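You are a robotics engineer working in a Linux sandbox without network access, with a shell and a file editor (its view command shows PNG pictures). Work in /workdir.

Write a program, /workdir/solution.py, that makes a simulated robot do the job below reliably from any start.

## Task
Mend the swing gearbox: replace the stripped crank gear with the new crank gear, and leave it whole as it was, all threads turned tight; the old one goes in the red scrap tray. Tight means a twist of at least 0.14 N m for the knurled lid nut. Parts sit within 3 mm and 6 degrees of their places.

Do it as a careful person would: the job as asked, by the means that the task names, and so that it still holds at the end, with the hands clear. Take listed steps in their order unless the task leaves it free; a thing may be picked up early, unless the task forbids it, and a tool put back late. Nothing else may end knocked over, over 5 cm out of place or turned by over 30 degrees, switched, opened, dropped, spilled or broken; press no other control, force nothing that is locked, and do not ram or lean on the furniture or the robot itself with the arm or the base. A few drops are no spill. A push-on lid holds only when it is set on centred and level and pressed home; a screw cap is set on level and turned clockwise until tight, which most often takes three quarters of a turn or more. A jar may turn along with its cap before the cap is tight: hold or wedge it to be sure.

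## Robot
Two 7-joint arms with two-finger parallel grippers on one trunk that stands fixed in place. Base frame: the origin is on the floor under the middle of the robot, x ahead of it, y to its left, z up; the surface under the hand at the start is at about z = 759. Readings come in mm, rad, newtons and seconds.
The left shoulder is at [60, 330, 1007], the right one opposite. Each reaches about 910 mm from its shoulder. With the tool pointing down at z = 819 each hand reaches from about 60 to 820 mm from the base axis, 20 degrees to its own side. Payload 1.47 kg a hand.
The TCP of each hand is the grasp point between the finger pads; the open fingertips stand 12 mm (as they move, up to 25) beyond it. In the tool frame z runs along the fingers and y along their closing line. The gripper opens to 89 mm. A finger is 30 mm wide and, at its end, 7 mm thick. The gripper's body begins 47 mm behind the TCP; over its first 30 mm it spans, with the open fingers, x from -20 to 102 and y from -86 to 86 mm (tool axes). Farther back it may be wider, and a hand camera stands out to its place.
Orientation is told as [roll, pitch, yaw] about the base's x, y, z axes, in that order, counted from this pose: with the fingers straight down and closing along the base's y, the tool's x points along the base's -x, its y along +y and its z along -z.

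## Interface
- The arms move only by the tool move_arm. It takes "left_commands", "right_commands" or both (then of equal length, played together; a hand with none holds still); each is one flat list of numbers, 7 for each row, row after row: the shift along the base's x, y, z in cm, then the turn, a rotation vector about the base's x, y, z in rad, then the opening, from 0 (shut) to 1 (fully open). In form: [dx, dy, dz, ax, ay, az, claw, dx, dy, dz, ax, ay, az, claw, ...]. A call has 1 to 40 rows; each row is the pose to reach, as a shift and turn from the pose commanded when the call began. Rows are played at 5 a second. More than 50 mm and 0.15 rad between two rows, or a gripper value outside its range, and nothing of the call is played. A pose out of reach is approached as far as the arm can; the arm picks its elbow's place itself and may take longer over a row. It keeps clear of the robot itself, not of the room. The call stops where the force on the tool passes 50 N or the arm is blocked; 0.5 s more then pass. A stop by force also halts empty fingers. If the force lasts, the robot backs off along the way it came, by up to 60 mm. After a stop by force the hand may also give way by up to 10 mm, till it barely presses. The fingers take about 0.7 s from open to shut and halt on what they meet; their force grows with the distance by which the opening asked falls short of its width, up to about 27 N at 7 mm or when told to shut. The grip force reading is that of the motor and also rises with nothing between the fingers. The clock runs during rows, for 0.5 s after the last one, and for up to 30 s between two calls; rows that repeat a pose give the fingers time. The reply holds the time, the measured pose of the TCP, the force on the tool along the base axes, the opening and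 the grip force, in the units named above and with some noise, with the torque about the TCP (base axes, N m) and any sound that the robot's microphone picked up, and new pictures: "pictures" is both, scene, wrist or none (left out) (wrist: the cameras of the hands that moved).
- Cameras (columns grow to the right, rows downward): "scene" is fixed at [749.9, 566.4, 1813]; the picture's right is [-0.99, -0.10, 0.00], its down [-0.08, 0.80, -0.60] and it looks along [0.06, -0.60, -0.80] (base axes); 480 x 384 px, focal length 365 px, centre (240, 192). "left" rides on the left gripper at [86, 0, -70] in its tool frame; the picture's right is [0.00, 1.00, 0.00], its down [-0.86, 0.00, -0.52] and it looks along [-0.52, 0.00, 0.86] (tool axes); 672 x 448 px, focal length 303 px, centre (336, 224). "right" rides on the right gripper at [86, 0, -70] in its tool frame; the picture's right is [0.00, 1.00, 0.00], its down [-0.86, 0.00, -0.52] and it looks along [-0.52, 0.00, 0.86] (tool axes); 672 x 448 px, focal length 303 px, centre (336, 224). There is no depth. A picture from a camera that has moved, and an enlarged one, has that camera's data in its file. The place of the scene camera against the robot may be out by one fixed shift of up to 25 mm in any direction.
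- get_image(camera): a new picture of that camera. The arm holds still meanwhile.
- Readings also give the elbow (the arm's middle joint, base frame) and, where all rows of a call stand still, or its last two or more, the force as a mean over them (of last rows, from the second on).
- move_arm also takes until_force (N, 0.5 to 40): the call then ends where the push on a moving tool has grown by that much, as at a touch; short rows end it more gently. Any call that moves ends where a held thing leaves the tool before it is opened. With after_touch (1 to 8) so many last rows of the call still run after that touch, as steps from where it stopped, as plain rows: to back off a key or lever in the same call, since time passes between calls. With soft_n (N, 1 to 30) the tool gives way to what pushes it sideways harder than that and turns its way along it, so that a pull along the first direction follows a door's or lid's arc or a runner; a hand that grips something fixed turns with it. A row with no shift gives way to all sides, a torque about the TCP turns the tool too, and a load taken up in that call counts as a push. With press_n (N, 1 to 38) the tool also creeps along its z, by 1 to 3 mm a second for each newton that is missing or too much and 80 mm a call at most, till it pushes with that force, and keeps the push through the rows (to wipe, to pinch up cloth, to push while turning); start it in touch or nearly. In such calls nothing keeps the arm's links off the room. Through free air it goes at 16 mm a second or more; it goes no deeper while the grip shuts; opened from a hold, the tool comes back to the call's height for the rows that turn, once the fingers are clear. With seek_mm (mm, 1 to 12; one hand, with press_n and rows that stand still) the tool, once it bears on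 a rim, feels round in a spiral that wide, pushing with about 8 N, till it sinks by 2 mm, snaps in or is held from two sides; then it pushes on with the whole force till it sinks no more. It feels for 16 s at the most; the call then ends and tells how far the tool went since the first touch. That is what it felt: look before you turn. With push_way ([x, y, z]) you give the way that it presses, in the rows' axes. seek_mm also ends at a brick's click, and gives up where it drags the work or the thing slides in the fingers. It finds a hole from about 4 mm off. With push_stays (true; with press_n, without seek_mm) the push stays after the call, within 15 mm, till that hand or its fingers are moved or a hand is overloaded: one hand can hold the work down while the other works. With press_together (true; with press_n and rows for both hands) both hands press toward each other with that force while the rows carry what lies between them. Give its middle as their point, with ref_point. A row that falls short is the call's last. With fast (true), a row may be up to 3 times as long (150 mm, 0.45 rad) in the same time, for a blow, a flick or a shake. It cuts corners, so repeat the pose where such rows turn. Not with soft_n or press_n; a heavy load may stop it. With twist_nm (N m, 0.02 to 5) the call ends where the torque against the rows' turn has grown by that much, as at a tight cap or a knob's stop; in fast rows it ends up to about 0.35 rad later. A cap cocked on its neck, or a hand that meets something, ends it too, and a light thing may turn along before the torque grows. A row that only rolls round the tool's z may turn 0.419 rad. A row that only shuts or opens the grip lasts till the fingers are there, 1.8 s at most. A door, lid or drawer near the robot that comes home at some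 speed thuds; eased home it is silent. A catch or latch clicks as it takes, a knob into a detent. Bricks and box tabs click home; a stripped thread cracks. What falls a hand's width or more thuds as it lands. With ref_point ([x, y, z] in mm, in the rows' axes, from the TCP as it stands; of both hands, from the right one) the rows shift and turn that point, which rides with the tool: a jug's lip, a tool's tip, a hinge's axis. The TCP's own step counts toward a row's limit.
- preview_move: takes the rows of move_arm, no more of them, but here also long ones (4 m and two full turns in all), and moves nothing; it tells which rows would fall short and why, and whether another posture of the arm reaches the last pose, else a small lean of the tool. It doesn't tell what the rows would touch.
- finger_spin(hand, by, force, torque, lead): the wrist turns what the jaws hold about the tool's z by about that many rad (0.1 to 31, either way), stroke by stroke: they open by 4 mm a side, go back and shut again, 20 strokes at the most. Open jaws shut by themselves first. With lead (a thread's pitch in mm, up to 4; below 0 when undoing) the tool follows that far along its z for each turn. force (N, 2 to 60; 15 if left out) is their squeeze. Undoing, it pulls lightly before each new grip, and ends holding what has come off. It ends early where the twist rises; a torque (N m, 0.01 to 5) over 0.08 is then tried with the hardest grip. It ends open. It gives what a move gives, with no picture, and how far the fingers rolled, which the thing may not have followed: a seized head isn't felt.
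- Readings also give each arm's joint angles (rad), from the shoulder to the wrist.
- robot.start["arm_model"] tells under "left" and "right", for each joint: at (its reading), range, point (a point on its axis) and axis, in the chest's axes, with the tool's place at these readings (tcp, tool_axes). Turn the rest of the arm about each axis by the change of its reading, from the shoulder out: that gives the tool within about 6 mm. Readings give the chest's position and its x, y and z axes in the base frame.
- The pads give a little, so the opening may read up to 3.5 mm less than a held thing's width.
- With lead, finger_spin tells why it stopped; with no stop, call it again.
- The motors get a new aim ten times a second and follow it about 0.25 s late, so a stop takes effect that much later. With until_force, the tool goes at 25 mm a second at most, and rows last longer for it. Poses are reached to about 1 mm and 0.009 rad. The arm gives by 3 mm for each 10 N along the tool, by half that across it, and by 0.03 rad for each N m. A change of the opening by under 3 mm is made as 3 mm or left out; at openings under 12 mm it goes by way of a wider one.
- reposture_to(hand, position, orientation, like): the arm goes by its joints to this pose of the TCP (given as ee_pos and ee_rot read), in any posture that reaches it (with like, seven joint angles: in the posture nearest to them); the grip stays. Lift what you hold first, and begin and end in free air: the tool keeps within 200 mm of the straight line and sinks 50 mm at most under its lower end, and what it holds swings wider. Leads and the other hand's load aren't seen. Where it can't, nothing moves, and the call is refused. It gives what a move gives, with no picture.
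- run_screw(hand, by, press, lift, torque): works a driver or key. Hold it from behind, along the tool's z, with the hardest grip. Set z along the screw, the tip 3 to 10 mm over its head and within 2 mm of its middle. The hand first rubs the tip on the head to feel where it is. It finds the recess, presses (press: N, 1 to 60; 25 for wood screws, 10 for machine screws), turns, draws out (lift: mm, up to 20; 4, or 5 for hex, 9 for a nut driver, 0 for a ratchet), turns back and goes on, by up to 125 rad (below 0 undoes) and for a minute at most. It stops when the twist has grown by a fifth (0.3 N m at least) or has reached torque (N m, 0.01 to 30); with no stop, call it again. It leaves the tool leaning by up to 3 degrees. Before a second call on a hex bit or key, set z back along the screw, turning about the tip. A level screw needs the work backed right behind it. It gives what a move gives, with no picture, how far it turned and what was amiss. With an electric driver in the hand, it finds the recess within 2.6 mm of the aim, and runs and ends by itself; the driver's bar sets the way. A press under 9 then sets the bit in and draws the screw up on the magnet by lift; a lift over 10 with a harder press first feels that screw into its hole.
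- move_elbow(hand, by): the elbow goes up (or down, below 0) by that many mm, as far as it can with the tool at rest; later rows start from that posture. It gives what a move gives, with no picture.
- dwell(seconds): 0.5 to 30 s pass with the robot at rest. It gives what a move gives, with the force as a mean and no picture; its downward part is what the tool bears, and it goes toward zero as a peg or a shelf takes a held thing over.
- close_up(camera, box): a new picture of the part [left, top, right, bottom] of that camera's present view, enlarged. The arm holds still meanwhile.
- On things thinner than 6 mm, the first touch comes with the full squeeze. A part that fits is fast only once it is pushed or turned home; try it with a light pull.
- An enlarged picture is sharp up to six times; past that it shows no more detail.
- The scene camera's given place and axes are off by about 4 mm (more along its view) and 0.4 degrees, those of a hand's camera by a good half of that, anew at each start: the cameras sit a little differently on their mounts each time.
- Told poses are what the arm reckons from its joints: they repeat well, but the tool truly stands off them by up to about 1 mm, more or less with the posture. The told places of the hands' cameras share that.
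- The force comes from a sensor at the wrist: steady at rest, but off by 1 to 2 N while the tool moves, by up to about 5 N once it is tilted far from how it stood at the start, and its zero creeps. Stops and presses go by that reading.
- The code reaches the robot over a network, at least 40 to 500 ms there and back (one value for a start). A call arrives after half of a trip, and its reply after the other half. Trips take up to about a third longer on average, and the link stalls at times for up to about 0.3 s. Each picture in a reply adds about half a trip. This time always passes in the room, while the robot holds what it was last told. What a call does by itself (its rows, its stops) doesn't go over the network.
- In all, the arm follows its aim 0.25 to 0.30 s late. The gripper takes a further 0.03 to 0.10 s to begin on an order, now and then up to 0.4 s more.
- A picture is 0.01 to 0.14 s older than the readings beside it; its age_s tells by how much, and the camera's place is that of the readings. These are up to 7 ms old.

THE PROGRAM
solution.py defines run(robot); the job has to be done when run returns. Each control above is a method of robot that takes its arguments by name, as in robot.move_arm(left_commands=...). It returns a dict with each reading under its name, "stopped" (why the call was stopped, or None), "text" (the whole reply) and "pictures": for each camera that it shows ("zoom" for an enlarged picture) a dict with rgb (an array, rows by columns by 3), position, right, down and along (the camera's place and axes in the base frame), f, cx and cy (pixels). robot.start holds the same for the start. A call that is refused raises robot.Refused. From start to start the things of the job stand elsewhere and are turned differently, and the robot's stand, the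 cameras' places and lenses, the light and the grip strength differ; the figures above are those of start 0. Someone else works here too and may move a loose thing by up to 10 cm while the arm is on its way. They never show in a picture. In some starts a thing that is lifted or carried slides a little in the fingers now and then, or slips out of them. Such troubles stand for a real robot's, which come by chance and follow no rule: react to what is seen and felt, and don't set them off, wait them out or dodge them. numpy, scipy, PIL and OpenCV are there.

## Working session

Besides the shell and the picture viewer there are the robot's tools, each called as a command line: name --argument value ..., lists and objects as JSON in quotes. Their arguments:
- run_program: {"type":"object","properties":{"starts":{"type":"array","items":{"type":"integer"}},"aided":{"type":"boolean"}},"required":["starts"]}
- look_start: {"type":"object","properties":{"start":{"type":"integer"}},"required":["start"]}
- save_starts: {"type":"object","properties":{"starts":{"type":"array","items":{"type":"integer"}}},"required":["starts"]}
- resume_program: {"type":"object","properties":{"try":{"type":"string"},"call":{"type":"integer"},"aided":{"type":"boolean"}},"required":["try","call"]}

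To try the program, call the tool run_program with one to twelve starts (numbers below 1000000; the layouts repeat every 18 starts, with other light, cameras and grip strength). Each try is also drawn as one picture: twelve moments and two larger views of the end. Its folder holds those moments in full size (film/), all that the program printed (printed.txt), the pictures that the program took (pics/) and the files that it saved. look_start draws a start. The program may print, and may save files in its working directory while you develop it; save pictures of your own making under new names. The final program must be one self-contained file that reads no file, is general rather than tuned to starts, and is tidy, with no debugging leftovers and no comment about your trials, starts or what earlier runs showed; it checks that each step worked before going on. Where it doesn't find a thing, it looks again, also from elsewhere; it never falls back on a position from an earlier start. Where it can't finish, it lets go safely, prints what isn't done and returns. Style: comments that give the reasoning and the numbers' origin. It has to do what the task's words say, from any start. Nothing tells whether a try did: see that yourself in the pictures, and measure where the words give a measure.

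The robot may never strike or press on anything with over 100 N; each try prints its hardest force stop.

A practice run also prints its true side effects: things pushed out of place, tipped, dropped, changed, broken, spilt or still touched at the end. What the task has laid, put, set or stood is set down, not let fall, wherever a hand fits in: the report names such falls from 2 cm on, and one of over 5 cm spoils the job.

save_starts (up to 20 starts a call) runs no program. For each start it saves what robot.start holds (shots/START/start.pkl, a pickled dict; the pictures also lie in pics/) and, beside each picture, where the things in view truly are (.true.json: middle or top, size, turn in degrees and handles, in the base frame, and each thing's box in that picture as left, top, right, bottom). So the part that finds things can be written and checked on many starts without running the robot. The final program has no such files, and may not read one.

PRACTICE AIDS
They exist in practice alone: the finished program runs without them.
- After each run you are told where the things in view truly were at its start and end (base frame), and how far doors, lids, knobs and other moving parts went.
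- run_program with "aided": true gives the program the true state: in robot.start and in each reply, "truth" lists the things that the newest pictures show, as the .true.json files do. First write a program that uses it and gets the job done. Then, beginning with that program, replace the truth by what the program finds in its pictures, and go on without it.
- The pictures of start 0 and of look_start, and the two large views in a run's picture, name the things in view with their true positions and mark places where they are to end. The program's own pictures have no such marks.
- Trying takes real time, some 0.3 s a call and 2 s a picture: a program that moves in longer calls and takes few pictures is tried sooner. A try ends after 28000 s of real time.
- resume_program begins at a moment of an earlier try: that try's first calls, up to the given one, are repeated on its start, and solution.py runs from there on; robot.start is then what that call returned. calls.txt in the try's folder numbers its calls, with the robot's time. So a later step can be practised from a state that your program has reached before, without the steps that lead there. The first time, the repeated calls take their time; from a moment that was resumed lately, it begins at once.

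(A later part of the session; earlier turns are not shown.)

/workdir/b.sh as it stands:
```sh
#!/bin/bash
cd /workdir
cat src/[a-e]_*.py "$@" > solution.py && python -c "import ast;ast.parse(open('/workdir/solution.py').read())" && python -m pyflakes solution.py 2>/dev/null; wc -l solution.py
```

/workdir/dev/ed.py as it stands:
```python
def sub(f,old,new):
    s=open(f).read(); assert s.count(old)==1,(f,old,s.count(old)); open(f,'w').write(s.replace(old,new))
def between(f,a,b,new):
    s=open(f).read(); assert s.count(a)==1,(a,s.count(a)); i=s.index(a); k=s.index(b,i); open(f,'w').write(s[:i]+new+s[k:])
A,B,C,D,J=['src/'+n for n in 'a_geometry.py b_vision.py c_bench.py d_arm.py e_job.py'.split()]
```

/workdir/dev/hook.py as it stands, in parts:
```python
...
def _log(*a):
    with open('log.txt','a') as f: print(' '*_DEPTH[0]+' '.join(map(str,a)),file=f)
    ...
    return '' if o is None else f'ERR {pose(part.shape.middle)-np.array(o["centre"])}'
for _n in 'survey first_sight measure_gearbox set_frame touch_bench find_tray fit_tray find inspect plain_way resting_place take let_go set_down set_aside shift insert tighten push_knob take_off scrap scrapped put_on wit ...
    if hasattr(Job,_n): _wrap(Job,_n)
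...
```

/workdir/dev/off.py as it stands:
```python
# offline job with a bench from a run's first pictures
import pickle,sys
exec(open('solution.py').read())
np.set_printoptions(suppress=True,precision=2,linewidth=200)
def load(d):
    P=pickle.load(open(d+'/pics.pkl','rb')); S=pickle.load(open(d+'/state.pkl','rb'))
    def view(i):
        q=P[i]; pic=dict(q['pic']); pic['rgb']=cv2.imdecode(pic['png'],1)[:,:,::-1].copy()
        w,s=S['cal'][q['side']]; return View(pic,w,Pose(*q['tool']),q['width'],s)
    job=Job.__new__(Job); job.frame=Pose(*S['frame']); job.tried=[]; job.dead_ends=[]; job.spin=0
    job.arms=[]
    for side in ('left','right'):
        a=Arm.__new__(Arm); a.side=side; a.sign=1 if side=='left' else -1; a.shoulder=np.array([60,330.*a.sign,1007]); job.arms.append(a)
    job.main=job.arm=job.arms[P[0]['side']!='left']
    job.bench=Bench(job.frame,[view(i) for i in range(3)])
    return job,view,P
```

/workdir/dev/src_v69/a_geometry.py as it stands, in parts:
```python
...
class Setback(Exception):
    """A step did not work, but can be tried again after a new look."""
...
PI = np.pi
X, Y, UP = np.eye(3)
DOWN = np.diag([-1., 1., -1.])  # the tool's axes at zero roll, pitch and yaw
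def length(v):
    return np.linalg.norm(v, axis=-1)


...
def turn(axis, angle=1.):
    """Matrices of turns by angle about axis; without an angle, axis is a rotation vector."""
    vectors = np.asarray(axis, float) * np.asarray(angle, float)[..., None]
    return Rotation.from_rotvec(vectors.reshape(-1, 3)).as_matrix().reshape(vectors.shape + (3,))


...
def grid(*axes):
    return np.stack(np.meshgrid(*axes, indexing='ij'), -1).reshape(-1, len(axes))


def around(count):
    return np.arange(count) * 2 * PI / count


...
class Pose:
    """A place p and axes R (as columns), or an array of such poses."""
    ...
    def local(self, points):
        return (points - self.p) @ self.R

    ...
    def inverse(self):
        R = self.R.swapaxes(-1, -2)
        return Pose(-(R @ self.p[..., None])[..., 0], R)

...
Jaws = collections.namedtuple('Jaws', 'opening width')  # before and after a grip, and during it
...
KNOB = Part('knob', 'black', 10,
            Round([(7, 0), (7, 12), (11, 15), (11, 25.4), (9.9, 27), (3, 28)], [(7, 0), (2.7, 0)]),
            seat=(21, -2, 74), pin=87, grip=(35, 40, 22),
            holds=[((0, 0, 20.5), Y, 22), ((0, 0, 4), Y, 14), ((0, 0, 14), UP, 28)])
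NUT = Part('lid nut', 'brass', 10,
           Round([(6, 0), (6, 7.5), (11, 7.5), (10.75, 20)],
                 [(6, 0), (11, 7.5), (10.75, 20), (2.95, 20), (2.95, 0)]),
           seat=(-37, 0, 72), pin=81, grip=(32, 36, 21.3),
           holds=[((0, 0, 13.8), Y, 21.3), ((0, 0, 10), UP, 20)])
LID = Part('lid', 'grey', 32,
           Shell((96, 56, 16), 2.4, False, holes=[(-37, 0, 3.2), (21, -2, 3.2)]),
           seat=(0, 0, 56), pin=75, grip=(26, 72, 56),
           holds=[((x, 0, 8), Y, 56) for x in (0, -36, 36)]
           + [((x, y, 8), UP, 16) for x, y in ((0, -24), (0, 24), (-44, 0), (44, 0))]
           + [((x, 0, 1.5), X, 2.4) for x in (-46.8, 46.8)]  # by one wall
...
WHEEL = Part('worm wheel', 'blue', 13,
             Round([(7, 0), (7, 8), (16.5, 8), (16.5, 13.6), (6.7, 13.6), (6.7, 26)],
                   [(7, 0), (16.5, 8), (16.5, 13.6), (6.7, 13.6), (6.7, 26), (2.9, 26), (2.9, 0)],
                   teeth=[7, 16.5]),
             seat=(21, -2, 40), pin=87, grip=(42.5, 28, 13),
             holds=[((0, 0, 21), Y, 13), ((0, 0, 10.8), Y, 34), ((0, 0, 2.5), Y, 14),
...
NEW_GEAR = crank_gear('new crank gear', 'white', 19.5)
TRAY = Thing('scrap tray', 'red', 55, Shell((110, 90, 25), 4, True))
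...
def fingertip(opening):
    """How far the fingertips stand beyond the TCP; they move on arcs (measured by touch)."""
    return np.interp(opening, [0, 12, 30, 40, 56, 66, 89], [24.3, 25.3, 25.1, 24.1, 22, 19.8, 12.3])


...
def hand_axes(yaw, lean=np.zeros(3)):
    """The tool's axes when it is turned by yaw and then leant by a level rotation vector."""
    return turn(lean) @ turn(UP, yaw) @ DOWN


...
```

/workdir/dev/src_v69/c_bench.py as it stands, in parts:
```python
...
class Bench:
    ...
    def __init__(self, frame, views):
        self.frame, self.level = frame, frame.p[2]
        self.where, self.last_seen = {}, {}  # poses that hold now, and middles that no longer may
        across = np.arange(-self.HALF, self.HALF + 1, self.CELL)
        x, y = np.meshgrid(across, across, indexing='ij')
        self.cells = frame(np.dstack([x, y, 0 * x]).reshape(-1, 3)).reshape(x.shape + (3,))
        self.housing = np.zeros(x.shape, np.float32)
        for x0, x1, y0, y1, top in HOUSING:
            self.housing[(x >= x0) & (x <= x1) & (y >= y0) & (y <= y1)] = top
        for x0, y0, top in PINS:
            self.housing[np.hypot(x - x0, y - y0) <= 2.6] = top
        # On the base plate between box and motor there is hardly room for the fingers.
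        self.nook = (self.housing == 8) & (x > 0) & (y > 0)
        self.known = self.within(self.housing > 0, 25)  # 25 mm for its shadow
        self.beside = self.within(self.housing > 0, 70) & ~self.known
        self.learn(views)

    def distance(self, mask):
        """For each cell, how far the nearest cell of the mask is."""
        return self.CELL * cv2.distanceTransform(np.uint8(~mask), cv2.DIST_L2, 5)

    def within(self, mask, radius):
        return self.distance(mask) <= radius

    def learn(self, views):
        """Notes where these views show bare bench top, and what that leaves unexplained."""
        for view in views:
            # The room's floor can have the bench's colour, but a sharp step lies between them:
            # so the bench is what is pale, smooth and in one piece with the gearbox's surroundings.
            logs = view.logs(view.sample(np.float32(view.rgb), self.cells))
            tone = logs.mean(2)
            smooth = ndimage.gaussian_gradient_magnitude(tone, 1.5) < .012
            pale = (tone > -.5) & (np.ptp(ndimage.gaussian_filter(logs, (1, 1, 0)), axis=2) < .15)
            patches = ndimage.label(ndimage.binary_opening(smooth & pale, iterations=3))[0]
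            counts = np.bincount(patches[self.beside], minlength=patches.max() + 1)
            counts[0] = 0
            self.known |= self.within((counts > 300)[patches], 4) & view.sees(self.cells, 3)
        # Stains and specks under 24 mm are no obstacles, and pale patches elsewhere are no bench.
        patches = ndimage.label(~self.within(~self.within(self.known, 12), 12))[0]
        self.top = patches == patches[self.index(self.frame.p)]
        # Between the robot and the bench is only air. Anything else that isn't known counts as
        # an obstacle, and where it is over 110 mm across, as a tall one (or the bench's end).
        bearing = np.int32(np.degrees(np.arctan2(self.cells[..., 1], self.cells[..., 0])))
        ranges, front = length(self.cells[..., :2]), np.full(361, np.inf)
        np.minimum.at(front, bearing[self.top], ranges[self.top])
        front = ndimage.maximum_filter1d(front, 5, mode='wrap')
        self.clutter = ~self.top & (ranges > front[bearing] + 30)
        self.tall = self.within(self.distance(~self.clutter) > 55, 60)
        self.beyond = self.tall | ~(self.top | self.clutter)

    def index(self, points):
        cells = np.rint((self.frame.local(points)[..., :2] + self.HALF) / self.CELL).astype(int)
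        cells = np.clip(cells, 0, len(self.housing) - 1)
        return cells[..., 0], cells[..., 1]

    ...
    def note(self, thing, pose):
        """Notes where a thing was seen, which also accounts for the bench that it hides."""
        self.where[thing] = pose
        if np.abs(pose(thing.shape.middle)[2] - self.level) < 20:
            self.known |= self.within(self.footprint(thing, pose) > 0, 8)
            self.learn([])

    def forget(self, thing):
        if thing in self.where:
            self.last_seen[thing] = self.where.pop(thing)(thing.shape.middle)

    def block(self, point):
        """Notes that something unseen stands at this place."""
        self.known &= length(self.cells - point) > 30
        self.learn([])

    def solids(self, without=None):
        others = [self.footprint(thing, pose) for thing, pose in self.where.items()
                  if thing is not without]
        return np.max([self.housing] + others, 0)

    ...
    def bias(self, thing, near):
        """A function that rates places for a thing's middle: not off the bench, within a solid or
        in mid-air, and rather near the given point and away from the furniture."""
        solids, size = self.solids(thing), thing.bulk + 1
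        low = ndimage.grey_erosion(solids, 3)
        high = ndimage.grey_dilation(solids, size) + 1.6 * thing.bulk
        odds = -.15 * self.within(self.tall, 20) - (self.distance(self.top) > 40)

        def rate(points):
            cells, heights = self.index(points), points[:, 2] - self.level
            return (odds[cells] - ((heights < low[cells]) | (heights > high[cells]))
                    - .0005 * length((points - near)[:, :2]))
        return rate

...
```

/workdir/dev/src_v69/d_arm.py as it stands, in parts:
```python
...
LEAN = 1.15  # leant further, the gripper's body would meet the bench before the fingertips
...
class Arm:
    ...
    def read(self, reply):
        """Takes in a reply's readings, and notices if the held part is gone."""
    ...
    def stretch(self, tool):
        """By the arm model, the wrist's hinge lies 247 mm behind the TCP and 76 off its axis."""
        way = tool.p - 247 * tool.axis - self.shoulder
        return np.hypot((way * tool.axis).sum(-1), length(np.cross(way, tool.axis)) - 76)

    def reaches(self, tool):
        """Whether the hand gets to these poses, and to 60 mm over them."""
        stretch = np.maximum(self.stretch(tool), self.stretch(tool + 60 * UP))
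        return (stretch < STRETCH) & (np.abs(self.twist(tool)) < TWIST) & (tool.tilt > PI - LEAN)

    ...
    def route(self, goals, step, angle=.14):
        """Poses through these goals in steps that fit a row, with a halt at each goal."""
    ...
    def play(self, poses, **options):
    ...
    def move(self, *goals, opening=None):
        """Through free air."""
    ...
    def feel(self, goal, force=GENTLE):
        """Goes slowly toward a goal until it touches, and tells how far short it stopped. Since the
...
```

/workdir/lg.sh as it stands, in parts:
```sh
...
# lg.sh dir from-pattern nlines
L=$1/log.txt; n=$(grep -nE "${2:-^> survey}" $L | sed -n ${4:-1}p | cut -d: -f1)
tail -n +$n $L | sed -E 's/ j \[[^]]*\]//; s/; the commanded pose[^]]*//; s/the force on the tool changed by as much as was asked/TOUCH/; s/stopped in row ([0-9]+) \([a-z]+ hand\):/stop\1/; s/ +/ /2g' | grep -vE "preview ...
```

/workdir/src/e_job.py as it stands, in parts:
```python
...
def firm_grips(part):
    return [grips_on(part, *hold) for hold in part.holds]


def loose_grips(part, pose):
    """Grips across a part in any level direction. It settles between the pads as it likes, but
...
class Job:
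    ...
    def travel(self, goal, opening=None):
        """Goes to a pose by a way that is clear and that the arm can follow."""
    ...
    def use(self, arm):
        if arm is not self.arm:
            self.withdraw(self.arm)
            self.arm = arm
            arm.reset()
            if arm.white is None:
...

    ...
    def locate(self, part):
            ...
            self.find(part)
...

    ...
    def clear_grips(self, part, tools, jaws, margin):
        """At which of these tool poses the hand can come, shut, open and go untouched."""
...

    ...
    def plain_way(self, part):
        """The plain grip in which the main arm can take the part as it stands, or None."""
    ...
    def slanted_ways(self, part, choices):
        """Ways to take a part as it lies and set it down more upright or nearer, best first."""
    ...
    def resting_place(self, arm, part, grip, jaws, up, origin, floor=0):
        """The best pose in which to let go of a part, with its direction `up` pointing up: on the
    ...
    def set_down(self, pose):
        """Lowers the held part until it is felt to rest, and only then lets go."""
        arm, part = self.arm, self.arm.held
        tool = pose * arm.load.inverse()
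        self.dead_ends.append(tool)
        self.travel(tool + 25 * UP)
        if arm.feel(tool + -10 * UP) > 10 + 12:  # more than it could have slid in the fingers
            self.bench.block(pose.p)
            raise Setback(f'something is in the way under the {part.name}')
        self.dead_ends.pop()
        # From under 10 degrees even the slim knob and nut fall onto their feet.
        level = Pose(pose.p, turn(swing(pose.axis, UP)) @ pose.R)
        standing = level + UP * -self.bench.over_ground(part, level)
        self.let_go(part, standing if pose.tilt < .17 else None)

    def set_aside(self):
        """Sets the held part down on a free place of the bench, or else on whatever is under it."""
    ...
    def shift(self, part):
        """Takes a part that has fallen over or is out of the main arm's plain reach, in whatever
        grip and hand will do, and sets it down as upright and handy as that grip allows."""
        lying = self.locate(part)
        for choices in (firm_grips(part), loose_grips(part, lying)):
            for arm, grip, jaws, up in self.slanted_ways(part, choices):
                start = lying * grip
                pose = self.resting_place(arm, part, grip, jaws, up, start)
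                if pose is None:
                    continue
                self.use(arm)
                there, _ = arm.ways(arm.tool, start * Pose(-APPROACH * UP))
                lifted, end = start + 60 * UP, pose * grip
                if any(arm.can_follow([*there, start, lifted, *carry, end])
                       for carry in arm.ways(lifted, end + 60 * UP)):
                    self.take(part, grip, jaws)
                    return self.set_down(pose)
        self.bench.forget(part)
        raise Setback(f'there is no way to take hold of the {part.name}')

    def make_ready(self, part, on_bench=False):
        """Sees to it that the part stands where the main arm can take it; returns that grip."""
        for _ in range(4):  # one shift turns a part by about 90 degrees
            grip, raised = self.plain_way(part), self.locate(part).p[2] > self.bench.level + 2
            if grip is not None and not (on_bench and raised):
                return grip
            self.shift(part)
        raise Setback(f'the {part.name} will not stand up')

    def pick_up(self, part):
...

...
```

View /tmp/m.png

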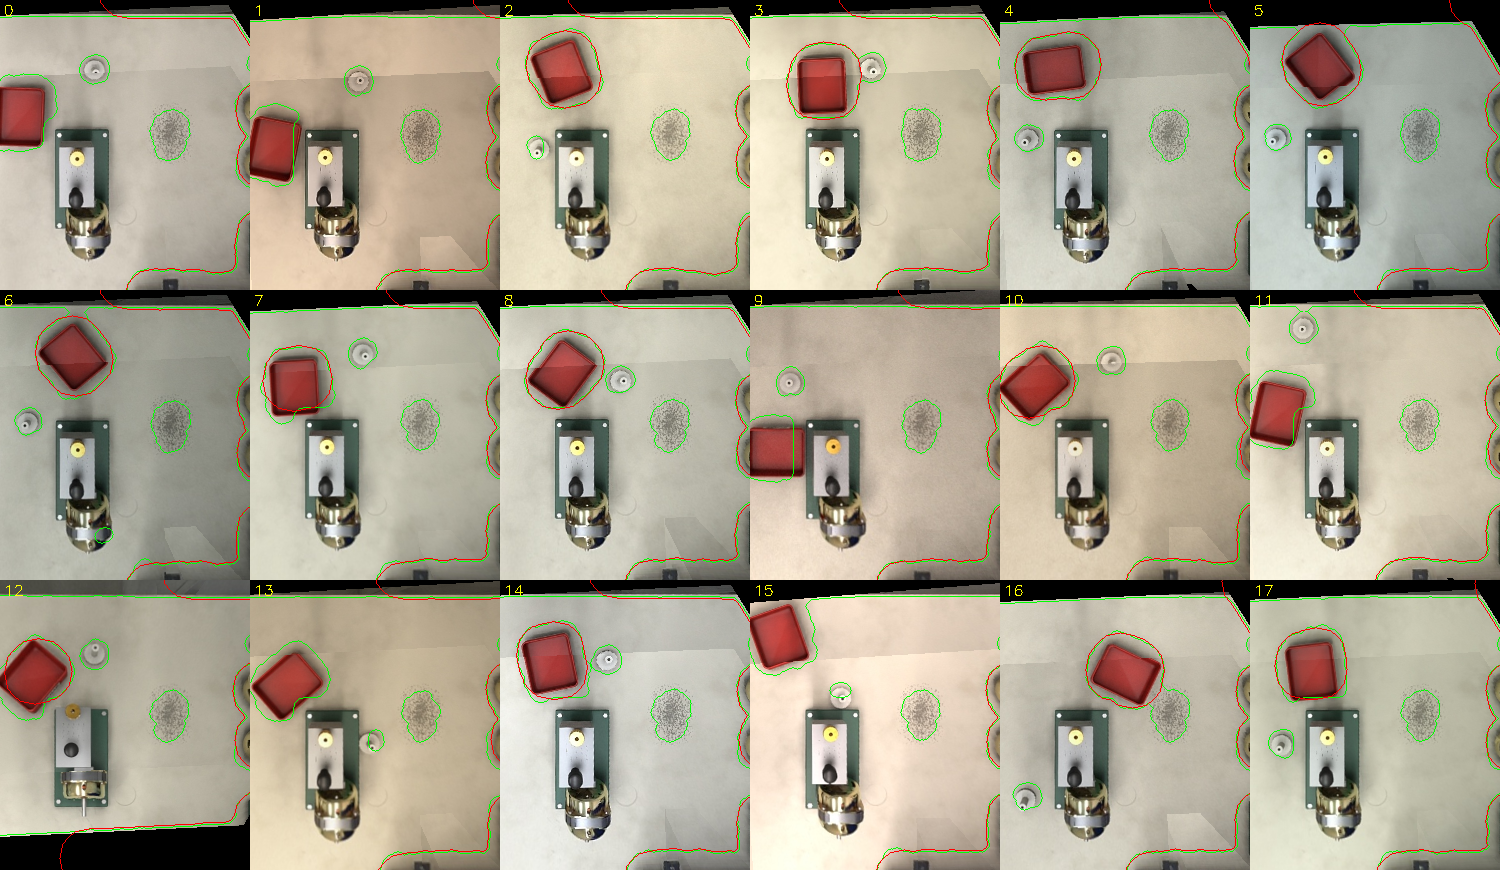

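```bash
cd /workdir; python - <<'E'
exec(open('dev/ed.py').read())
between(C,"    def block(self, point):","    def solids(",'''    def correct(self, point, radius, bare):
        """Overrules what the pictures told about the bench round a point."""
        self.known[length((self.cells - point)[..., :2]) < radius] = bare
        self.learn([])

''')
sub(J,"self.bench.block(pose.p)","self.bench.correct(pose.p, 30, bare=False)")
sub(J,'''        self.bench.forget(part)
        raise Setback(f'there is no way''','''        # It may be hemmed in by mere stains. If there is more to them, the fingers will feel that.
        self.bench.correct(lying(part.shape.middle), part.bulk + 35, bare=True)
        self.bench.forget(part)
        raise Setback(f'there is no way''')
sub(C,"(self.distance(self.top) > 40)","(self.distance(self.top) > 50)")
E
./b.sh; cat > dev/moved.py <<'E'
exec(open('dev/off.py').read())
import glob,os,copy,time
D={}
for d in sorted(glob.glob('runs/0[6-8]*')):
    if os.path.exists(d+'/state.pkl') and not d.startswith(('runs/078','runs/077','runs/076','runs/075')) and 'FORCED' not in open(d+'/log.txt').read(): D[int(d.split('start')[1])%18]=d
rng=np.random.default_rng(int(sys.argv[3]) if len(sys.argv)>3 else 0)
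def pose_of(m): return Pose(np.array(m[1].split(),float),turn(UP,np.radians(float(m[2]))))
for k in sorted(D)[int(sys.argv[1]):int(sys.argv[2])]:
    job,view,P=load(D[k]); b=job.bench; L=open(D[k]+'/log.txt').read()
    pat=r' <\[([^]]*)\] hd (-?\d+) tilt'
    job.spin=PI*(abs(float(re.search(r'> take knob <[^>]*yaw (-?\d+)',L)[1]))>90)
    b.note(TRAY,pose_of(re.search(r'judge fit_tray scrap tray 1\.\d+'+pat,L)))
    rest={p:pose_of(re.search('> let_go '+p.name+pat,L)) for p in (KNOB,NUT,LID,WHEEL)}
    rest[NEW_GEAR]=pose_of(re.search(r'judge inspect new crank gear \d\.\d+'+pat,L)); b.note(NEW_GEAR,rest[NEW_GEAR])
    for p in rest: b.where[p]=rest[p]
    out=collections.Counter(); bad=[]
    for p in (NEW_GEAR,WHEEL,LID,NUT,KNOB):
        del b.where[p]; n=0; known=b.known.copy(); solid=ndimage.grey_dilation(b.solids(),3); beyond=b.beyond.copy()
        while n<14:
            q=rest[p]+turn(UP,rng.uniform(0,7))@X*rng.uniform(30,100)
            if p is LID: q=Pose(q.p,q.R@turn(UP,rng.uniform(-.6,.6)))
            ij=b.index(q(p.shape.points))
            if solid[ij].max()>0 or beyond[ij].any(): continue
            n+=1; b.known=known.copy(); b.note(p,q); res=None
            for again in ('','2'):
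                if job.plain_way(p) is not None: res='plain'+again; break
                for ch in (firm_grips(p),loose_grips(p,q)):
                    for arm,grip,jaws,up in job.slanted_ways(p,ch)[:6]:
                        if job.resting_place(arm,p,grip,jaws,up,q*grip) is not None: res='shift'+again; break
                    if res: break
                if res: break
                b.correct(q.p,p.bulk+35,True)
            out[res]+=1
            if not res: bad.append((p.name,job.frame.local(q.p)[:2].round().tolist(),q.p[:2].round().tolist()))
        b.known=known; b.learn([]); b.where[p]=job.frame*Pose(p.seat)
    print(k,dict(out),bad,flush=True)
E
(timeout 560 python dev/moved.py 0 9 > /tmp/a.txt 2>&1 & timeout 560 python dev/moved.py 9 18 > /tmp/b.txt 2>&1; wait); cat /tmp/a.txt /tmp/b.txt
```

```text
1872 solution.py
0 {'plain': 52, 'shift': 14, None: 2, 'shift2': 2} [('lid', [-116.0, 176.0], [785.0, 72.0]), ('lid', [-88.0, 166.0], [775.0, 45.0])]
1 {'plain': 50, 'shift': 20} []
2 {'plain': 46, 'shift': 22, 'plain2': 2} []
3 {'shift': 22, 'plain': 48} []
4 {'plain': 51, 'shift': 19} []
5 {'plain': 57, 'shift': 13} []
9 {'plain': 44, 'shift': 26} []
10 {'plain': 54, 'shift': 15, None: 1} [('lid', [47.0, -82.0], [542.0, -149.0])]
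11 {'plain': 37, 'shift': 32, None: 1} [('lid', [79.0, -73.0], [486.0, -171.0])]
Traceback (most recent call last):
  File "/workdir/dev/moved.py", line 12, in <module>
    b.note(TRAY,pose_of(re.search(r'judge fit_tray scrap tray 1\.\d+'+pat,L)))
                ~~~~~~~^^^^^^^^^^^^^^^^^^^^^^^^^^^^^^^^^^^^^^^^^^^^^^^^^^^^^^
  File "/workdir/dev/moved.py", line 7, in pose_of
    def pose_of(m): return Pose(np.array(m[1].split(),float),turn(UP,np.radians(float(m[2]))))
                                         ~^^^
TypeError: 'NoneType' object is not subscriptable
```

```bash
cd /workdir; sed -i "s/for d in sorted(glob.glob('runs\/0\[6-8\]\*')):/for d in sorted(glob.glob('runs\/0[5-8]*')):/; s/ and 'FORCED' not in open(d+'\/log.txt').read():/ and 'FORCED' not in (t:=open(d+'\/log.txt').read()) and 'judge fit_tray' in t and 'judge inspect new' in t:/; s/job.slanted_ways(p,ch)\[:6\]/job.slanted_ways(p,ch)[:30]/; s/out\[res\]+=1/out[res]+=1; why[p.name[:5],bool(job.main.reaches(q*plain_grip(p,job.spin+around(1 if p is LID else 24))).any())]+=res!='plain'/; s/out=collections.Counter(); bad=\[\]/out=collections.Counter(); why=collections.Counter(); bad=[]/; s/print(k,dict(out),bad,flush=True)/print(k,dict(out),{a+'FT'[r]:n for (a,r),n in why.items() if n},bad,flush=True)/" dev/moved.py
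python - <<'E'
import glob,os
D={}
for d in sorted(glob.glob('/workdir/runs/0[5-8]*')):
    if os.path.exists(d+'/state.pkl') and 'FORCED' not in (t:=open(d+'/log.txt').read()) and 'judge fit_tray' in t: D[int(d.split('start')[1])%18]=d[-14:]
print(sorted(D))
E
sed -i "s/,'runs\/076','runs\/075'))/,'runs\/076','runs\/075','zz'))/" dev/moved.py; (timeout 570 python dev/moved.py 6 12 > /tmp/a.txt 2>&1 & timeout 570 python dev/moved.py 12 18 > /tmp/b.txt 2>&1; wait); cat /tmp/a.txt /tmp/b.txt
```

```text
[0, 1, 2, 3, 4, 5, 6, 7, 8, 9, 10, 11, 12, 17]
6 {'plain': 48, 'shift': 16, 'shift2': 2, None: 4} {'lidF': 11, 'lidT': 3, 'lid nF': 4, 'lid nT': 3, 'knobT': 1} [('lid', [-87.0, 177.0], [787.0, 46.0]), ('lid', [-170.0, 186.0], [796.0, 129.0]), ('lid', [-83.0, 177.0], [787.0, 42.0]), ('lid', [-142.0, 195.0], [805.0, 101.0])]
7 {'shift': 16, 'plain': 54} {'new cT': 4, 'lidF': 9, 'lid nT': 3} []
8 {'plain': 52, 'shift': 18} {'new cF': 4, 'worm F': 3, 'lidT': 7, 'lid nT': 1, 'lid nF': 3} []
9 {'plain': 45, 'shift': 25} {'new cF': 2, 'worm F': 6, 'lidT': 5, 'lid nF': 10, 'knobT': 2} []
10 {'plain': 52, 'shift': 17, None: 1} {'worm F': 6, 'worm T': 1, 'lidT': 6, 'lid nT': 1, 'knobT': 1, 'knobF': 3} [('lid', [52.0, -83.0], [545.0, -153.0])]
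11 {'shift': 33, 'plain': 37} {'new cT': 2, 'new cF': 6, 'worm F': 9, 'lidT': 6, 'lid nT': 1, 'lid nF': 4, 'knobT': 2, 'knobF': 3} []
```

```bash
cd /workdir; python - <<'E'
exec(open('dev/ed.py').read())
sub(C,"""        self.known[length((self.cells - point)[..., :2]) < radius] = bare
""","""        near = length((self.cells - point)[..., :2]) < radius
        self.known[near] = self.cleared[near] = bare
""")
sub(C,"""        self.learn(views)

    def distance""","""        self.cleared = np.zeros_like(self.known)  # taken for bare, whatever it looks like
        self.learn(views)

    def distance""")
sub(C,"self.top = patches == patches[self.index(self.frame.p)]","self.top = (patches == patches[self.index(self.frame.p)]) | self.cleared")
between(J,"        # It may be hemmed in by mere stains.","    def make_ready",'''        # It may be hemmed in by mere stains. If there is more to them, the fingers will feel that.
        middle, bench = lying(part.shape.middle), self.bench
        if bench.within(bench.clutter, part.bulk + 30)[bench.index(middle)]:
            return bench.correct(middle, part.bulk + 35, bare=True)
        self.drag(part)

    def drag(self, part):
        """The last resort for a part that no grip fits: the shut fingers bear on its top and draw
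        it 50 mm along the bench, nearer to the main arm and into the open."""
        bench, points = self.bench, self.locate(part)(part.shape.points)
        bench.forget(part)
        top = points[points[:, 2] > points[:, 2].max() - 1].mean(0)
        steps = 50 * turn(UP, around(16)) @ X
        room = bench.room(0, part)[bench.index(points + steps[:, None])].min(1)
        best = np.argmin(self.main.stretch(Pose(top + steps, DOWN)) - 40 * np.minimum(room, 25) ** .5)
        leans, twists = grid(np.arange(0, LEAN, .1), [0, -1, 1, -2, 2]).T
        for arm in sorted(self.arms, key=lambda arm: arm is not self.main):
            bearing = arm.bearing(top)
            axes = hand_axes(bearing + PI + twists, turn(UP, bearing) @ -Y * leans[:, None])
            tools = Pose(top - fingertip(0) * axes[..., 2] + 4 * UP, axes)
            good = arm.reaches(tools) & (room[best] > 0)
            for share in (0, .5, 1):
                good &= self.clear_grips(part, tools + share * steps[best], Jaws(0, 0), 4)
            if good.any():
                self.use(arm)
                self.travel(tools[good][0] + 25 * UP, 0)
                if arm.feel(arm.tool + -35 * UP) > 2:
                    stroke = arm.route([arm.tool + steps[best]], step=5)
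                    arm.play(stroke, press_n=5, push_way=[0, 0, -1])
                return arm.move(arm.tool + 30 * UP)
        raise Setback(f'there is no way to take hold of the {part.name}')

''')
sub(J,"""        best = np.argmin(self.main.stretch(Pose(top + steps, DOWN)) - 40 * np.minimum(room, 25) ** .5)
""","""        stretch = self.main.stretch(Pose(top + steps, DOWN))
        best = np.argmin(stretch - 40 * np.sqrt(np.minimum(room, 25)))  # 25 mm do for a finger
""")
sub(J,"""        raise Setback(f'the {part.name} will not stand up')""","""        raise Setback(f'the {part.name} does not come to stand where it can be taken')""")
E
awk 'length>100{print FILENAME": "FNR}' src/*.py; sed -i "s/set_aside shift insert/set_aside shift drag insert/" dev/hook.py
cat > dev/draghook.py <<'E'

# ---- park parts in awkward places (dev only) ----
_put=Job.put_on; _done=set()
def _p(s,part):
    a=s.main
    if part not in _done:
        _done.add(part)
        if part is LID:   # push it outward with the fingertips
            for _ in range(2):
                pose=s.locate(part); top=pose(16*UP); b=a.bearing(top)
                out=turn(UP,b)@X*45
                for lean in np.arange(0,1.1,.1):
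                    ax=hand_axes(b+PI,turn(UP,b)@-Y*lean); t=Pose(top-fingertip(0)*ax[:,2]+4*UP,ax)
                    if a.reaches(t+out): break
                s.travel(t+25*UP,0); a.feel(a.tool+-35*UP); a.play(a.route([a.tool+out],step=5),press_n=5,push_way=[0,0,-1]); a.move(a.tool+30*UP)
                s.bench.forget(part); _log('FORCED PUSH',pose.p,out)
        elif part in (KNOB,NUT,NEW_GEAR,WHEEL):   # onto the specks
            s.pick_up(part); q=s.frame([-52,190,0])
            for d in around(12):
                pose=Pose(q,turn(UP,d))
                if a.reaches(pose*a.load.inverse()): break
            else: pose=None
            if pose is not None:
                s.set_down(pose); s.bench.forget(part); s.bench.cleared[:]=False; _log('FORCED PLACE',part.name)
                s.bench.known&=length(s.bench.cells-q)>40; s.bench.learn([])
            else: s.set_aside()
    return _put(s,part)
Job.put_on=_p
E
./b.sh dev/hook.py dev/draghook.py
```

```text
2021 solution.py
```

run_program --starts '[7025]' --aided true

```text
start 7025: the program ran to its end; ended at 1089 s after 502 calls; force stops 0; side effects: none; picture: runs/087_start7025/film.png
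truly, at the start (base frame, mm): new crank gear middle [468.0, 399.0, 772.0], turned 22.0 degrees; gearbox lid middle [567.0, 437.0, 823.0], turned -45.0 degrees; knurled lid nut middle [541.0, 463.0, 841.0], turned -45.0 degrees; swing knob middle [580.0, 421.0, 847.0], turned -45.0 degrees; swing scrap top [428.0, 561.0, 763.0], turned 173.0 degrees; red scrap tray middle [428.0, 561.0, 771.0], turned 173.0 degrees
truly, at the end (base frame, mm): gearbox lid middle [567.0, 438.0, 823.0], turned -45.0 degrees; knurled lid nut middle [541.0, 463.0, 841.0], turned 73.0 degrees; swing knob middle [580.0, 421.0, 847.0], turned 60.0 degrees; stripped crank gear middle [439.0, 560.0, 776.0], turned -45.0 degrees; swing scrap top [428.0, 561.0, 763.0], turned 173.0 degrees; red scrap tray middle [428.0, 561.0, 771.0], turned 173.0 degrees
truly, parts that move: press ram slides from 0 (shut) to 44 (open) mm: -0 at the start, -0 to -0 on the way, -0 at the end; press lever turns from 0 (shut) to 115 (open) degrees: -0 at the start, -0 to -0 on the way, -0 at the end; third third small parts rack drawer slides from 0 (shut) to 125 (open) mm: 0 at the start, 0 to 0 on the way, 0 at the end; bottom second small parts rack drawer slides from 0 (shut) to 125 (open) mm: 0 at the start, 0 to 0 on the way, 0 at the end; third second small parts rack drawer slides from 0 (shut) to 125 (open) mm: 0 at the start, 0 to 0 on the way, 0 at the end; second third small parts rack drawer slides from 0 (shut) to 125 (open) mm: 0 at the start, 0 to 0 on the way, 0 at the end; second second small parts rack drawer slides from 0 (shut) to 125 (open) mm: 0 at the start, 0 to 0 on the way, 0 at the end; third left small parts rack drawer slides from 0 (shut) to 125 (open) mm: 0 at the start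, 0 to 0 on the way, 0 at the end
fit the new crank gear: the fingers did not close on the new crank gear; trying again
The gearbox is mended.
calls 502 clock 1089.0 cpu 117
```

```bash
cd /workdir; grep -E "FORCED|recognise|> drag|> shift|> take|press_n': 5|! take" runs/087_start7025/log.txt | sed -E 's/ j \[[^]]*\]//; s/ +/ /g' | cut -c1-170 | tail -32
```

```text
 > take stripped crank gear <[ 0. 0. 38.] yaw 0 lean 0> [28,13] 
> take new crank gear <[ 0. 0. 38.] yaw 0 lean 0> [28,13] 
FORCED PLACE new crank gear
 recognise new crank gear [660.99 598.68 766.7 ] 1.33 <[667. 609.7 758.7] hd -130 tilt 1.0> ERR [ 0.08 0.53 -0.34]
 > take new crank gear <[ 0. 0. 38.] yaw 0 lean 0> [28,13] 
 ! take Setback('the fingers did not close on the new crank gear') 
 recognise new crank gear [675.99 677.43 766.7 ] 1.04 <[675.8 690.3 758.5] hd 105 tilt 1.2> ERR [ 0.71 0.07 -0.53]
 > shift new crank gear 
 > take new crank gear <[-2.1 0. 35.1] yaw 0 lean 8> [29,13] 
 > take new crank gear <[ 0. 0. 38.] yaw 0 lean 0> [28,13] 
> take worm wheel <[ 0. 0. 42.5] yaw 0 lean 0> [28,13] 
FORCED PLACE worm wheel
 recognise worm wheel [666.24 601.43 766.7 ] 1.71 <[666.5 609.3 758.2] hd -150 tilt 0.8> ERR [ 0.47 0.16 -0.8 ]
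 > take worm wheel <[ 0. 0. 42.5] yaw 0 lean 0> [28,13] 
#292 t609.8 l 11r <[578.7 308. 798.9] yaw 177 lean 0> F [-2.2 -0.4 6.3] w 0.0 e 234 {'press_n': 5, 'push_way': [0, 0, -1]} 
FORCED PUSH [533.09 310.21 758.7 ] [44.96 -1.89 0. ]
 recognise lid [573.24 307.43 766.7 ] 1.76 <[567.5 309.8 757.5] hd -45 tilt 0.7> ERR [ 0.52 0.67 -1.47]
#317 t656.5 l 11r <[611.9 307.2 798.9] yaw 178 lean 0> F [-3.5 -0.8 6.1] w 0.0 e 198 {'press_n': 5, 'push_way': [0, 0, -1]} 
FORCED PUSH [567.52 309.67 758.7 ] [44.96 -1.81 0. ]
 recognise lid [605.24 307.43 766.7 ] 1.81 <[601.2 307.5 757.8] hd -45 tilt 0.6> ERR [ 0.25 0.49 -1.24]
 > shift lid 
 > take lid <[38.2 0. 24.9] yaw 0 lean 8> [72,56] 
 > take lid <[ 0. 0. 26.] yaw 0 lean 0> [72,56] 
> take lid nut <[ 0. 0. 32.] yaw 0 lean 0> [36,21.30] 
FORCED PLACE lid nut
 recognise lid nut [664.74 607.43 771.7 ] 1.65 <[666. 609.4 758.4] hd -25 tilt 0.4> ERR [ 0.97 0.41 -0.61]
 > shift lid nut 
 > take lid nut <[ 0. 0. 32.] yaw 0 lean 0> [36,21.30] 
> take knob <[ 0. 0. 35.] yaw 0 lean 0> [40,22] 
FORCED PLACE knob
 recognise knob [664.74 612.43 771.7 ] 1.73 <[666.3 609. 758.3] hd 40 tilt 0.1> ERR [ 0.33 -0.02 -0.75]
 > take knob <[ 0. 0. 35.] yaw 0 lean 0> [40,22] 
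```

run_program --starts '[7020,7026]' --aided true

```text
start 7020: the program ran to its end; ended at 819 s after 397 calls; force stops 0; side effects: none; picture: runs/088_start7020/film.png
truly, at the start (base frame, mm): new crank gear middle [647.0, 138.0, 772.0], turned 40.0 degrees; gearbox lid middle [610.0, -42.0, 823.0], turned -90.0 degrees; knurled lid nut middle [610.0, -5.0, 841.0], turned -90.0 degrees; swing knob middle [608.0, -63.0, 847.0], turned -90.0 degrees; swing scrap top [505.0, 47.0, 763.0], turned -92.0 degrees; red scrap tray middle [505.0, 47.0, 771.0], turned -92.0 degrees
truly, at the end (base frame, mm): gearbox lid middle [610.0, -42.0, 823.0], turned -90.0 degrees; knurled lid nut middle [610.0, -5.0, 841.0], turned -68.0 degrees; swing knob middle [608.0, -63.0, 847.0], turned -90.0 degrees; stripped crank gear middle [509.0, 55.0, 776.0], turned -90.0 degrees; swing scrap top [505.0, 47.0, 763.0], turned -92.0 degrees
truly, parts that move: press ram slides from 0 (shut) to 44 (open) mm: -0 at the start, -0 to -0 on the way, -0 at the end; press lever turns from 0 (shut) to 115 (open) degrees: -0 at the start, -0 to -0 on the way, -0 at the end; bottom second small parts rack drawer slides from 0 (shut) to 125 (open) mm: 0 at the start, 0 to 0 on the way, 0 at the end; bottom third small parts rack drawer slides from 0 (shut) to 125 (open) mm: 0 at the start, 0 to 0 on the way, 0 at the end; third second small parts rack drawer slides from 0 (shut) to 125 (open) mm: 0 at the start, 0 to 0 on the way, 0 at the end; third third small parts rack drawer slides from 0 (shut) to 125 (open) mm: 0 at the start, 0 to 0 on the way, 0 at the end; second second small parts rack drawer slides from 0 (shut) to 125 (open) mm: 0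 at the start, 0 to 0 on the way, 0 at the end
The gearbox is mended.
calls 397 clock 818.5 cpu 60

start 7026: the program ran to its end; ended at 881 s after 419 calls; force stops 0; side effects: none; picture: runs/088_start7026/film.png
truly, at the start (base frame, mm): new crank gear middle [515.0, 15.0, 772.0], turned -98.0 degrees; gearbox lid middle [610.0, -42.0, 823.0], turned -90.0 degrees; knurled lid nut middle [610.0, -5.0, 841.0], turned -90.0 degrees; swing knob middle [608.0, -63.0, 847.0], turned -90.0 degrees; swing scrap top [604.0, 146.0, 763.0], turned -51.0 degrees; red scrap tray middle [604.0, 146.0, 771.0], turned -51.0 degrees
truly, at the end (base frame, mm): gearbox lid middle [611.0, -43.0, 823.0], turned -90.0 degrees; knurled lid nut middle [610.0, -5.0, 841.0], turned -61.0 degrees; swing knob middle [608.0, -63.0, 847.0], turned -90.0 degrees; stripped crank gear middle [605.0, 147.0, 776.0], turned -90.0 degrees; swing scrap top [604.0, 146.0, 763.0], turned -51.0 degrees
truly, parts that move: press ram slides from 0 (shut) to 44 (open) mm: -0 at the start, -0 to -0 on the way, -0 at the end; bottom second small parts rack drawer slides from 0 (shut) to 125 (open) mm: 0 at the start, 0 to 0 on the way, 0 at the end; third second small parts rack drawer slides from 0 (shut) to 125 (open) mm: 0 at the start, 0 to 0 on the way, 0 at the end
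The gearbox is mended.
calls 419 clock 880.9 cpu 78
```

```bash
cd /workdir; for s in 7020 7026; do grep -E "FORCED PUSH|recognise lid \[|> drag|> shift|> take lid <|press_n': 5|! take" runs/088_start$s/log.txt | sed -E 's/ j \[[^]]*\]//; s/ +/ /g' | cut -c1-150 | tail -n +2 | head -18; echo; done
```

```text
#204 t430.2 l 10r <[761.5 69.3 801.2] yaw 159 lean 11> F [-1.7 0.1 5.2] w 0.0 e 94 {'press_n': 5, 'push_way': [0, 0, -1]} 
FORCED PUSH [723.95 83.1 758.9 ] [ 42.18 -15.69 0. ]
 recognise lid [759.63 59.39 766.9 ] 1.64 <[764.6 68.2 756.8] hd -120 tilt 1.0> ERR [ 0.52 0.03 -2.24]
#229 t474.0 l 11r <[797.6 55.8 802.8] yaw 160 lean 23> F [-0.6 -0.3 4.8] w 0.0 e 91 {'press_n': 5, 'push_way': [0, 0, -1]} 
FORCED PUSH [764.52 68.03 758.9 ] [ 42.18 -15.69 0. ]
 recognise lid [791.63 43.39 766.9 ] 1.66 <[800.5 54.6 756.2] hd -119 tilt 1.0> ERR [ 0.34 -0.52 -2.75]
 > shift lid 
 > take lid <[ 4.2 0. 27.8] yaw 0 lean 45> [72,56] 
 > take lid <[ 0. 0. 26.] yaw 0 lean 0> [72,56] 

#205 t440.8 l 11r <[761.7 69.1 802. ] yaw 160 lean 11> F [-0.7 0.9 3.7] w 0.0 e 94 {'press_n': 5, 'push_way': [0, 0, -1]} 
FORCED PUSH [724.05 83.18 759.2 ] [ 42.18 -15.68 0. ]
 recognise lid [760.46 66.82 767.2 ] 1.58 <[759.8 70.5 757.4] hd -105 tilt 0.5> ERR [ 0.87 -0.57 -1.6 ]
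#230 t485.8 l 11r <[793.8 57.3 803. ] yaw 160 lean 23> F [-0.7 1.4 6.8] w 0.0 e 96 {'press_n': 5, 'push_way': [0, 0, -1]} 
FORCED PUSH [759.87 70.43 759.2 ] [ 42.19 -15.65 0. ]
 recognise lid [792.46 42.82 767.2 ] 1.60 <[799.3 55.4 757.6] hd -105 tilt 0.6> ERR [ 1.19 -0.62 -1.36]
 > shift lid 
 > shift lid 
 > drag lid 
 #255 t536.0 l 12r <[747.7 76.5 802.6] yaw 160 lean 18> F [ 2.3 -1.1 5. ] w 0.0 e 141 {'press_n': 5, 'push_way': [0, 0, -1]} 
 recognise lid [760.46 58.82 767.2 ] 1.55 <[764.4 69.4 757. ] hd -105 tilt 0.6> ERR [ 0.44 -0.63 -1.96]
 > shift lid 
 > take lid <[35. 0. 28.2] yaw 0 lean 30> [72,56] 
 > take lid <[ 0. 0. 26.] yaw 0 lean 0> [72,56] 
```

```bash
cd /workdir; cp -r src dev/src_v71; ./b.sh dev/hook.py; cat runs/*/printed.txt | grep -o "the [a-z ]* is not where it was\|did not close on the [a-z ]*" | sort | uniq -c | sort -rn | head -14
```

```text
1993 solution.py
     13 the new crank gear is not where it was
      9 did not close on the new crank gear
      6 the worm wheel is not where it was
      5 the knob is not where it was
      4 the lid nut is not where it was
      4 the lid is not where it was
      3 did not close on the worm wheel
      3 did not close on the lid
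      2 did not close on the lid nut
```

run_program --starts '[5016,5017,5018,5019,5020,5021]' --aided true

```text
start 5016: the program ran to its end; ended at 658 s after 247 calls; force stops 0; side effects: none; picture: runs/089_start5016/film.png
truly, at the start (base frame, mm): new crank gear middle [649.0, 28.0, 772.0], turned -41.0 degrees; gearbox lid middle [610.0, -142.0, 823.0], turned -90.0 degrees; knurled lid nut middle [610.0, -105.0, 841.0], turned -90.0 degrees; swing knob middle [608.0, -163.0, 847.0], turned -90.0 degrees; swing scrap top [531.0, -23.0, 763.0], turned 49.0 degrees; red scrap tray middle [531.0, -23.0, 771.0], turned 49.0 degrees
truly, at the end (base frame, mm): new crank gear middle [608.0, -136.0, 812.0], turned -42.0 degrees; gearbox lid middle [610.0, -141.0, 823.0], turned -90.0 degrees; knurled lid nut middle [610.0, -105.0, 841.0], turned 1.0 degrees; swing knob middle [608.0, -163.0, 847.0], turned -90.0 degrees; stripped crank gear middle [541.0, -11.0, 776.0], turned -90.0 degrees; swing scrap top [531.0, -22.0, 763.0], turned 49.0 degrees
truly, parts that move: press ram slides from 0 (shut) to 44 (open) mm: -0 at the start, -0 to -0 on the way, -0 at the end; left front guard clip turns from 0 (shut) to 90 (open) degrees: 90 at the start, 90 to 90 on the way, 90 at the end
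The gearbox is mended.
calls 247 clock 657.9 cpu 29

start 5017: the program ran to its end; ended at 752 s after 250 calls; force stops 0; side effects: none; picture: runs/089_start5017/film.png
truly, at the start (base frame, mm): new crank gear middle [696.0, -96.0, 772.0], turned -96.0 degrees; gearbox lid middle [610.0, -92.0, 823.0], turned -90.0 degrees; knurled lid nut middle [610.0, -55.0, 841.0], turned -90.0 degrees; swing knob middle [608.0, -113.0, 847.0], turned -90.0 degrees; swing scrap top [538.0, 21.0, 763.0], turned 41.0 degrees; red scrap tray middle [538.0, 21.0, 771.0], turned 41.0 degrees
truly, at the end (base frame, mm): gearbox lid middle [610.0, -91.0, 823.0], turned -91.0 degrees; knurled lid nut middle [610.0, -55.0, 841.0], turned -11.0 degrees; stripped crank gear middle [549.0, 26.0, 776.0], turned -90.0 degrees; swing scrap top [539.0, 21.0, 763.0], turned 41.0 degrees
truly, parts that move: press ram slides from 0 (shut) to 44 (open) mm: -0 at the start, -0 to -0 on the way, -0 at the end; press lever turns from 0 (shut) to 115 (open) degrees: -0 at the start, -0 to -0 on the way, -0 at the end
The gearbox is mended.
calls 250 clock 752.2 cpu 27

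start 5018: the program ran to its end; ended at 666 s after 272 calls; force stops 0; side effects: none; picture: runs/089_start5018/film.png
truly, at the start (base frame, mm): new crank gear middle [571.0, 67.0, 772.0], turned -12.0 degrees; gearbox lid middle [510.0, -92.0, 823.0], turned -90.0 degrees; knurled lid nut middle [510.0, -55.0, 841.0], turned -90.0 degrees; swing knob middle [508.0, -113.0, 847.0], turned -90.0 degrees; swing scrap top [461.0, 63.0, 763.0], turned -78.0 degrees; red scrap tray middle [461.0, 63.0, 771.0], turned -78.0 degrees
truly, at the end (base frame, mm): gearbox lid middle [511.0, -93.0, 823.0], turned -90.0 degrees; knurled lid nut middle [510.0, -55.0, 841.0], turned -102.0 degrees; swing knob middle [508.0, -113.0, 847.0], turned -90.0 degrees; stripped crank gear middle [460.0, 65.0, 776.0], turned -90.0 degrees; swing scrap top [461.0, 63.0, 763.0], turned -78.0 degrees
truly, parts that move: press ram slides from 0 (shut) to 44 (open) mm: -0 at the start, -0 to -0 on the way, -0 at the end
screw the lid nut tight: it slipped out of the fingers; trying again
The gearbox is mended.
calls 272 clock 666.4 cpu 37

start 5019: the program ran to its end; ended at 658 s after 254 calls; force stops 0; side effects: none; picture: runs/089_start5019/film.png
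truly, at the start (base frame, mm): new crank gear middle [689.0, -8.0, 772.0], turned 33.0 degrees; gearbox lid middle [660.0, -92.0, 823.0], turned -90.0 degrees; knurled lid nut middle [660.0, -55.0, 841.0], turned -90.0 degrees; swing knob middle [658.0, -113.0, 847.0], turned -90.0 degrees; swing scrap top [568.0, 112.0, 763.0], turned -70.0 degrees; red scrap tray middle [568.0, 112.0, 771.0], turned -70.0 degrees
truly, at the end (base frame, mm): new crank gear middle [658.0, -86.0, 812.0], turned 34.0 degrees; gearbox lid middle [660.0, -92.0, 823.0], turned -91.0 degrees; knurled lid nut middle [660.0, -55.0, 841.0], turned -16.0 degrees; swing knob middle [658.0, -113.0, 847.0], turned -90.0 degrees; stripped crank gear middle [571.0, 106.0, 776.0], turned -90.0 degrees; swing scrap top [568.0, 112.0, 763.0], turned -70.0 degrees
truly, parts that move: press ram slides from 0 (shut) to 44 (open) mm: -0 at the start, -0 to -0 on the way, -0 at the end
The gearbox is mended.
calls 254 clock 658.0 cpu 28

start 5020: the program ran to its end; ended at 760 s after 269 calls; force stops 0; side effects: none; picture: runs/089_start5020/film.png
truly, at the start (base frame, mm): new crank gear middle [413.0, -307.0, 772.0], turned -55.0 degrees; gearbox lid middle [510.0, -192.0, 823.0], turned -90.0 degrees; knurled lid nut middle [510.0, -155.0, 841.0], turned -90.0 degrees; swing knob middle [508.0, -213.0, 847.0], turned -90.0 degrees; swing scrap top [605.0, -58.0, 763.0], turned -26.0 degrees
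truly, at the end (base frame, mm): new crank gear middle [508.0, -186.0, 812.0], turned -54.0 degrees; gearbox lid middle [510.0, -192.0, 823.0], turned -91.0 degrees; knurled lid nut middle [510.0, -155.0, 841.0], turned -28.0 degrees; swing knob middle [508.0, -213.0, 847.0], turned -89.0 degrees; stripped crank gear middle [609.0, -62.0, 776.0], turned -75.0 degrees; swing scrap top [605.0, -58.0, 763.0], turned -26.0 degrees
truly, parts that move: press ram slides from 0 (shut) to 44 (open) mm: -0 at the start, -0 to -0 on the way, -0 at the end; press lever turns from 0 (shut) to 115 (open) degrees: -0 at the start, -0 to -0 on the way, -0 at the end
fit the worm wheel: the fingers did not close on the worm wheel; trying again
The gearbox is mended.
calls 269 clock 760.0 cpu 39

start 5021: the program ran to its end; ended at 631 s after 245 calls; force stops 0; side effects: none; picture: runs/089_start5021/film.png
truly, at the start (base frame, mm): new crank gear middle [472.0, -200.0, 772.0], turned -108.0 degrees; gearbox lid middle [560.0, -192.0, 823.0], turned -90.0 degrees; knurled lid nut middle [560.0, -155.0, 841.0], turned -90.0 degrees; swing knob middle [558.0, -213.0, 847.0], turned -90.0 degrees; swing scrap top [532.0, -52.0, 763.0], turned -83.0 degrees; red scrap tray middle [532.0, -52.0, 771.0], turned -83.0 degrees
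truly, at the end (base frame, mm): new crank gear middle [558.0, -186.0, 812.0], turned -108.0 degrees; gearbox lid middle [560.0, -192.0, 823.0], turned -90.0 degrees; knurled lid nut middle [560.0, -155.0, 841.0], turned -27.0 degrees; swing knob middle [558.0, -213.0, 847.0], turned -90.0 degrees; stripped crank gear middle [535.0, -62.0, 776.0], turned -90.0 degrees; swing scrap top [532.0, -52.0, 763.0], turned -83.0 degrees
truly, parts that move: press ram slides from 0 (shut) to 44 (open) mm: -0 at the start, -0 to -0 on the way, -0 at the end
The gearbox is mended.
calls 245 clock 631.2 cpu 29
```

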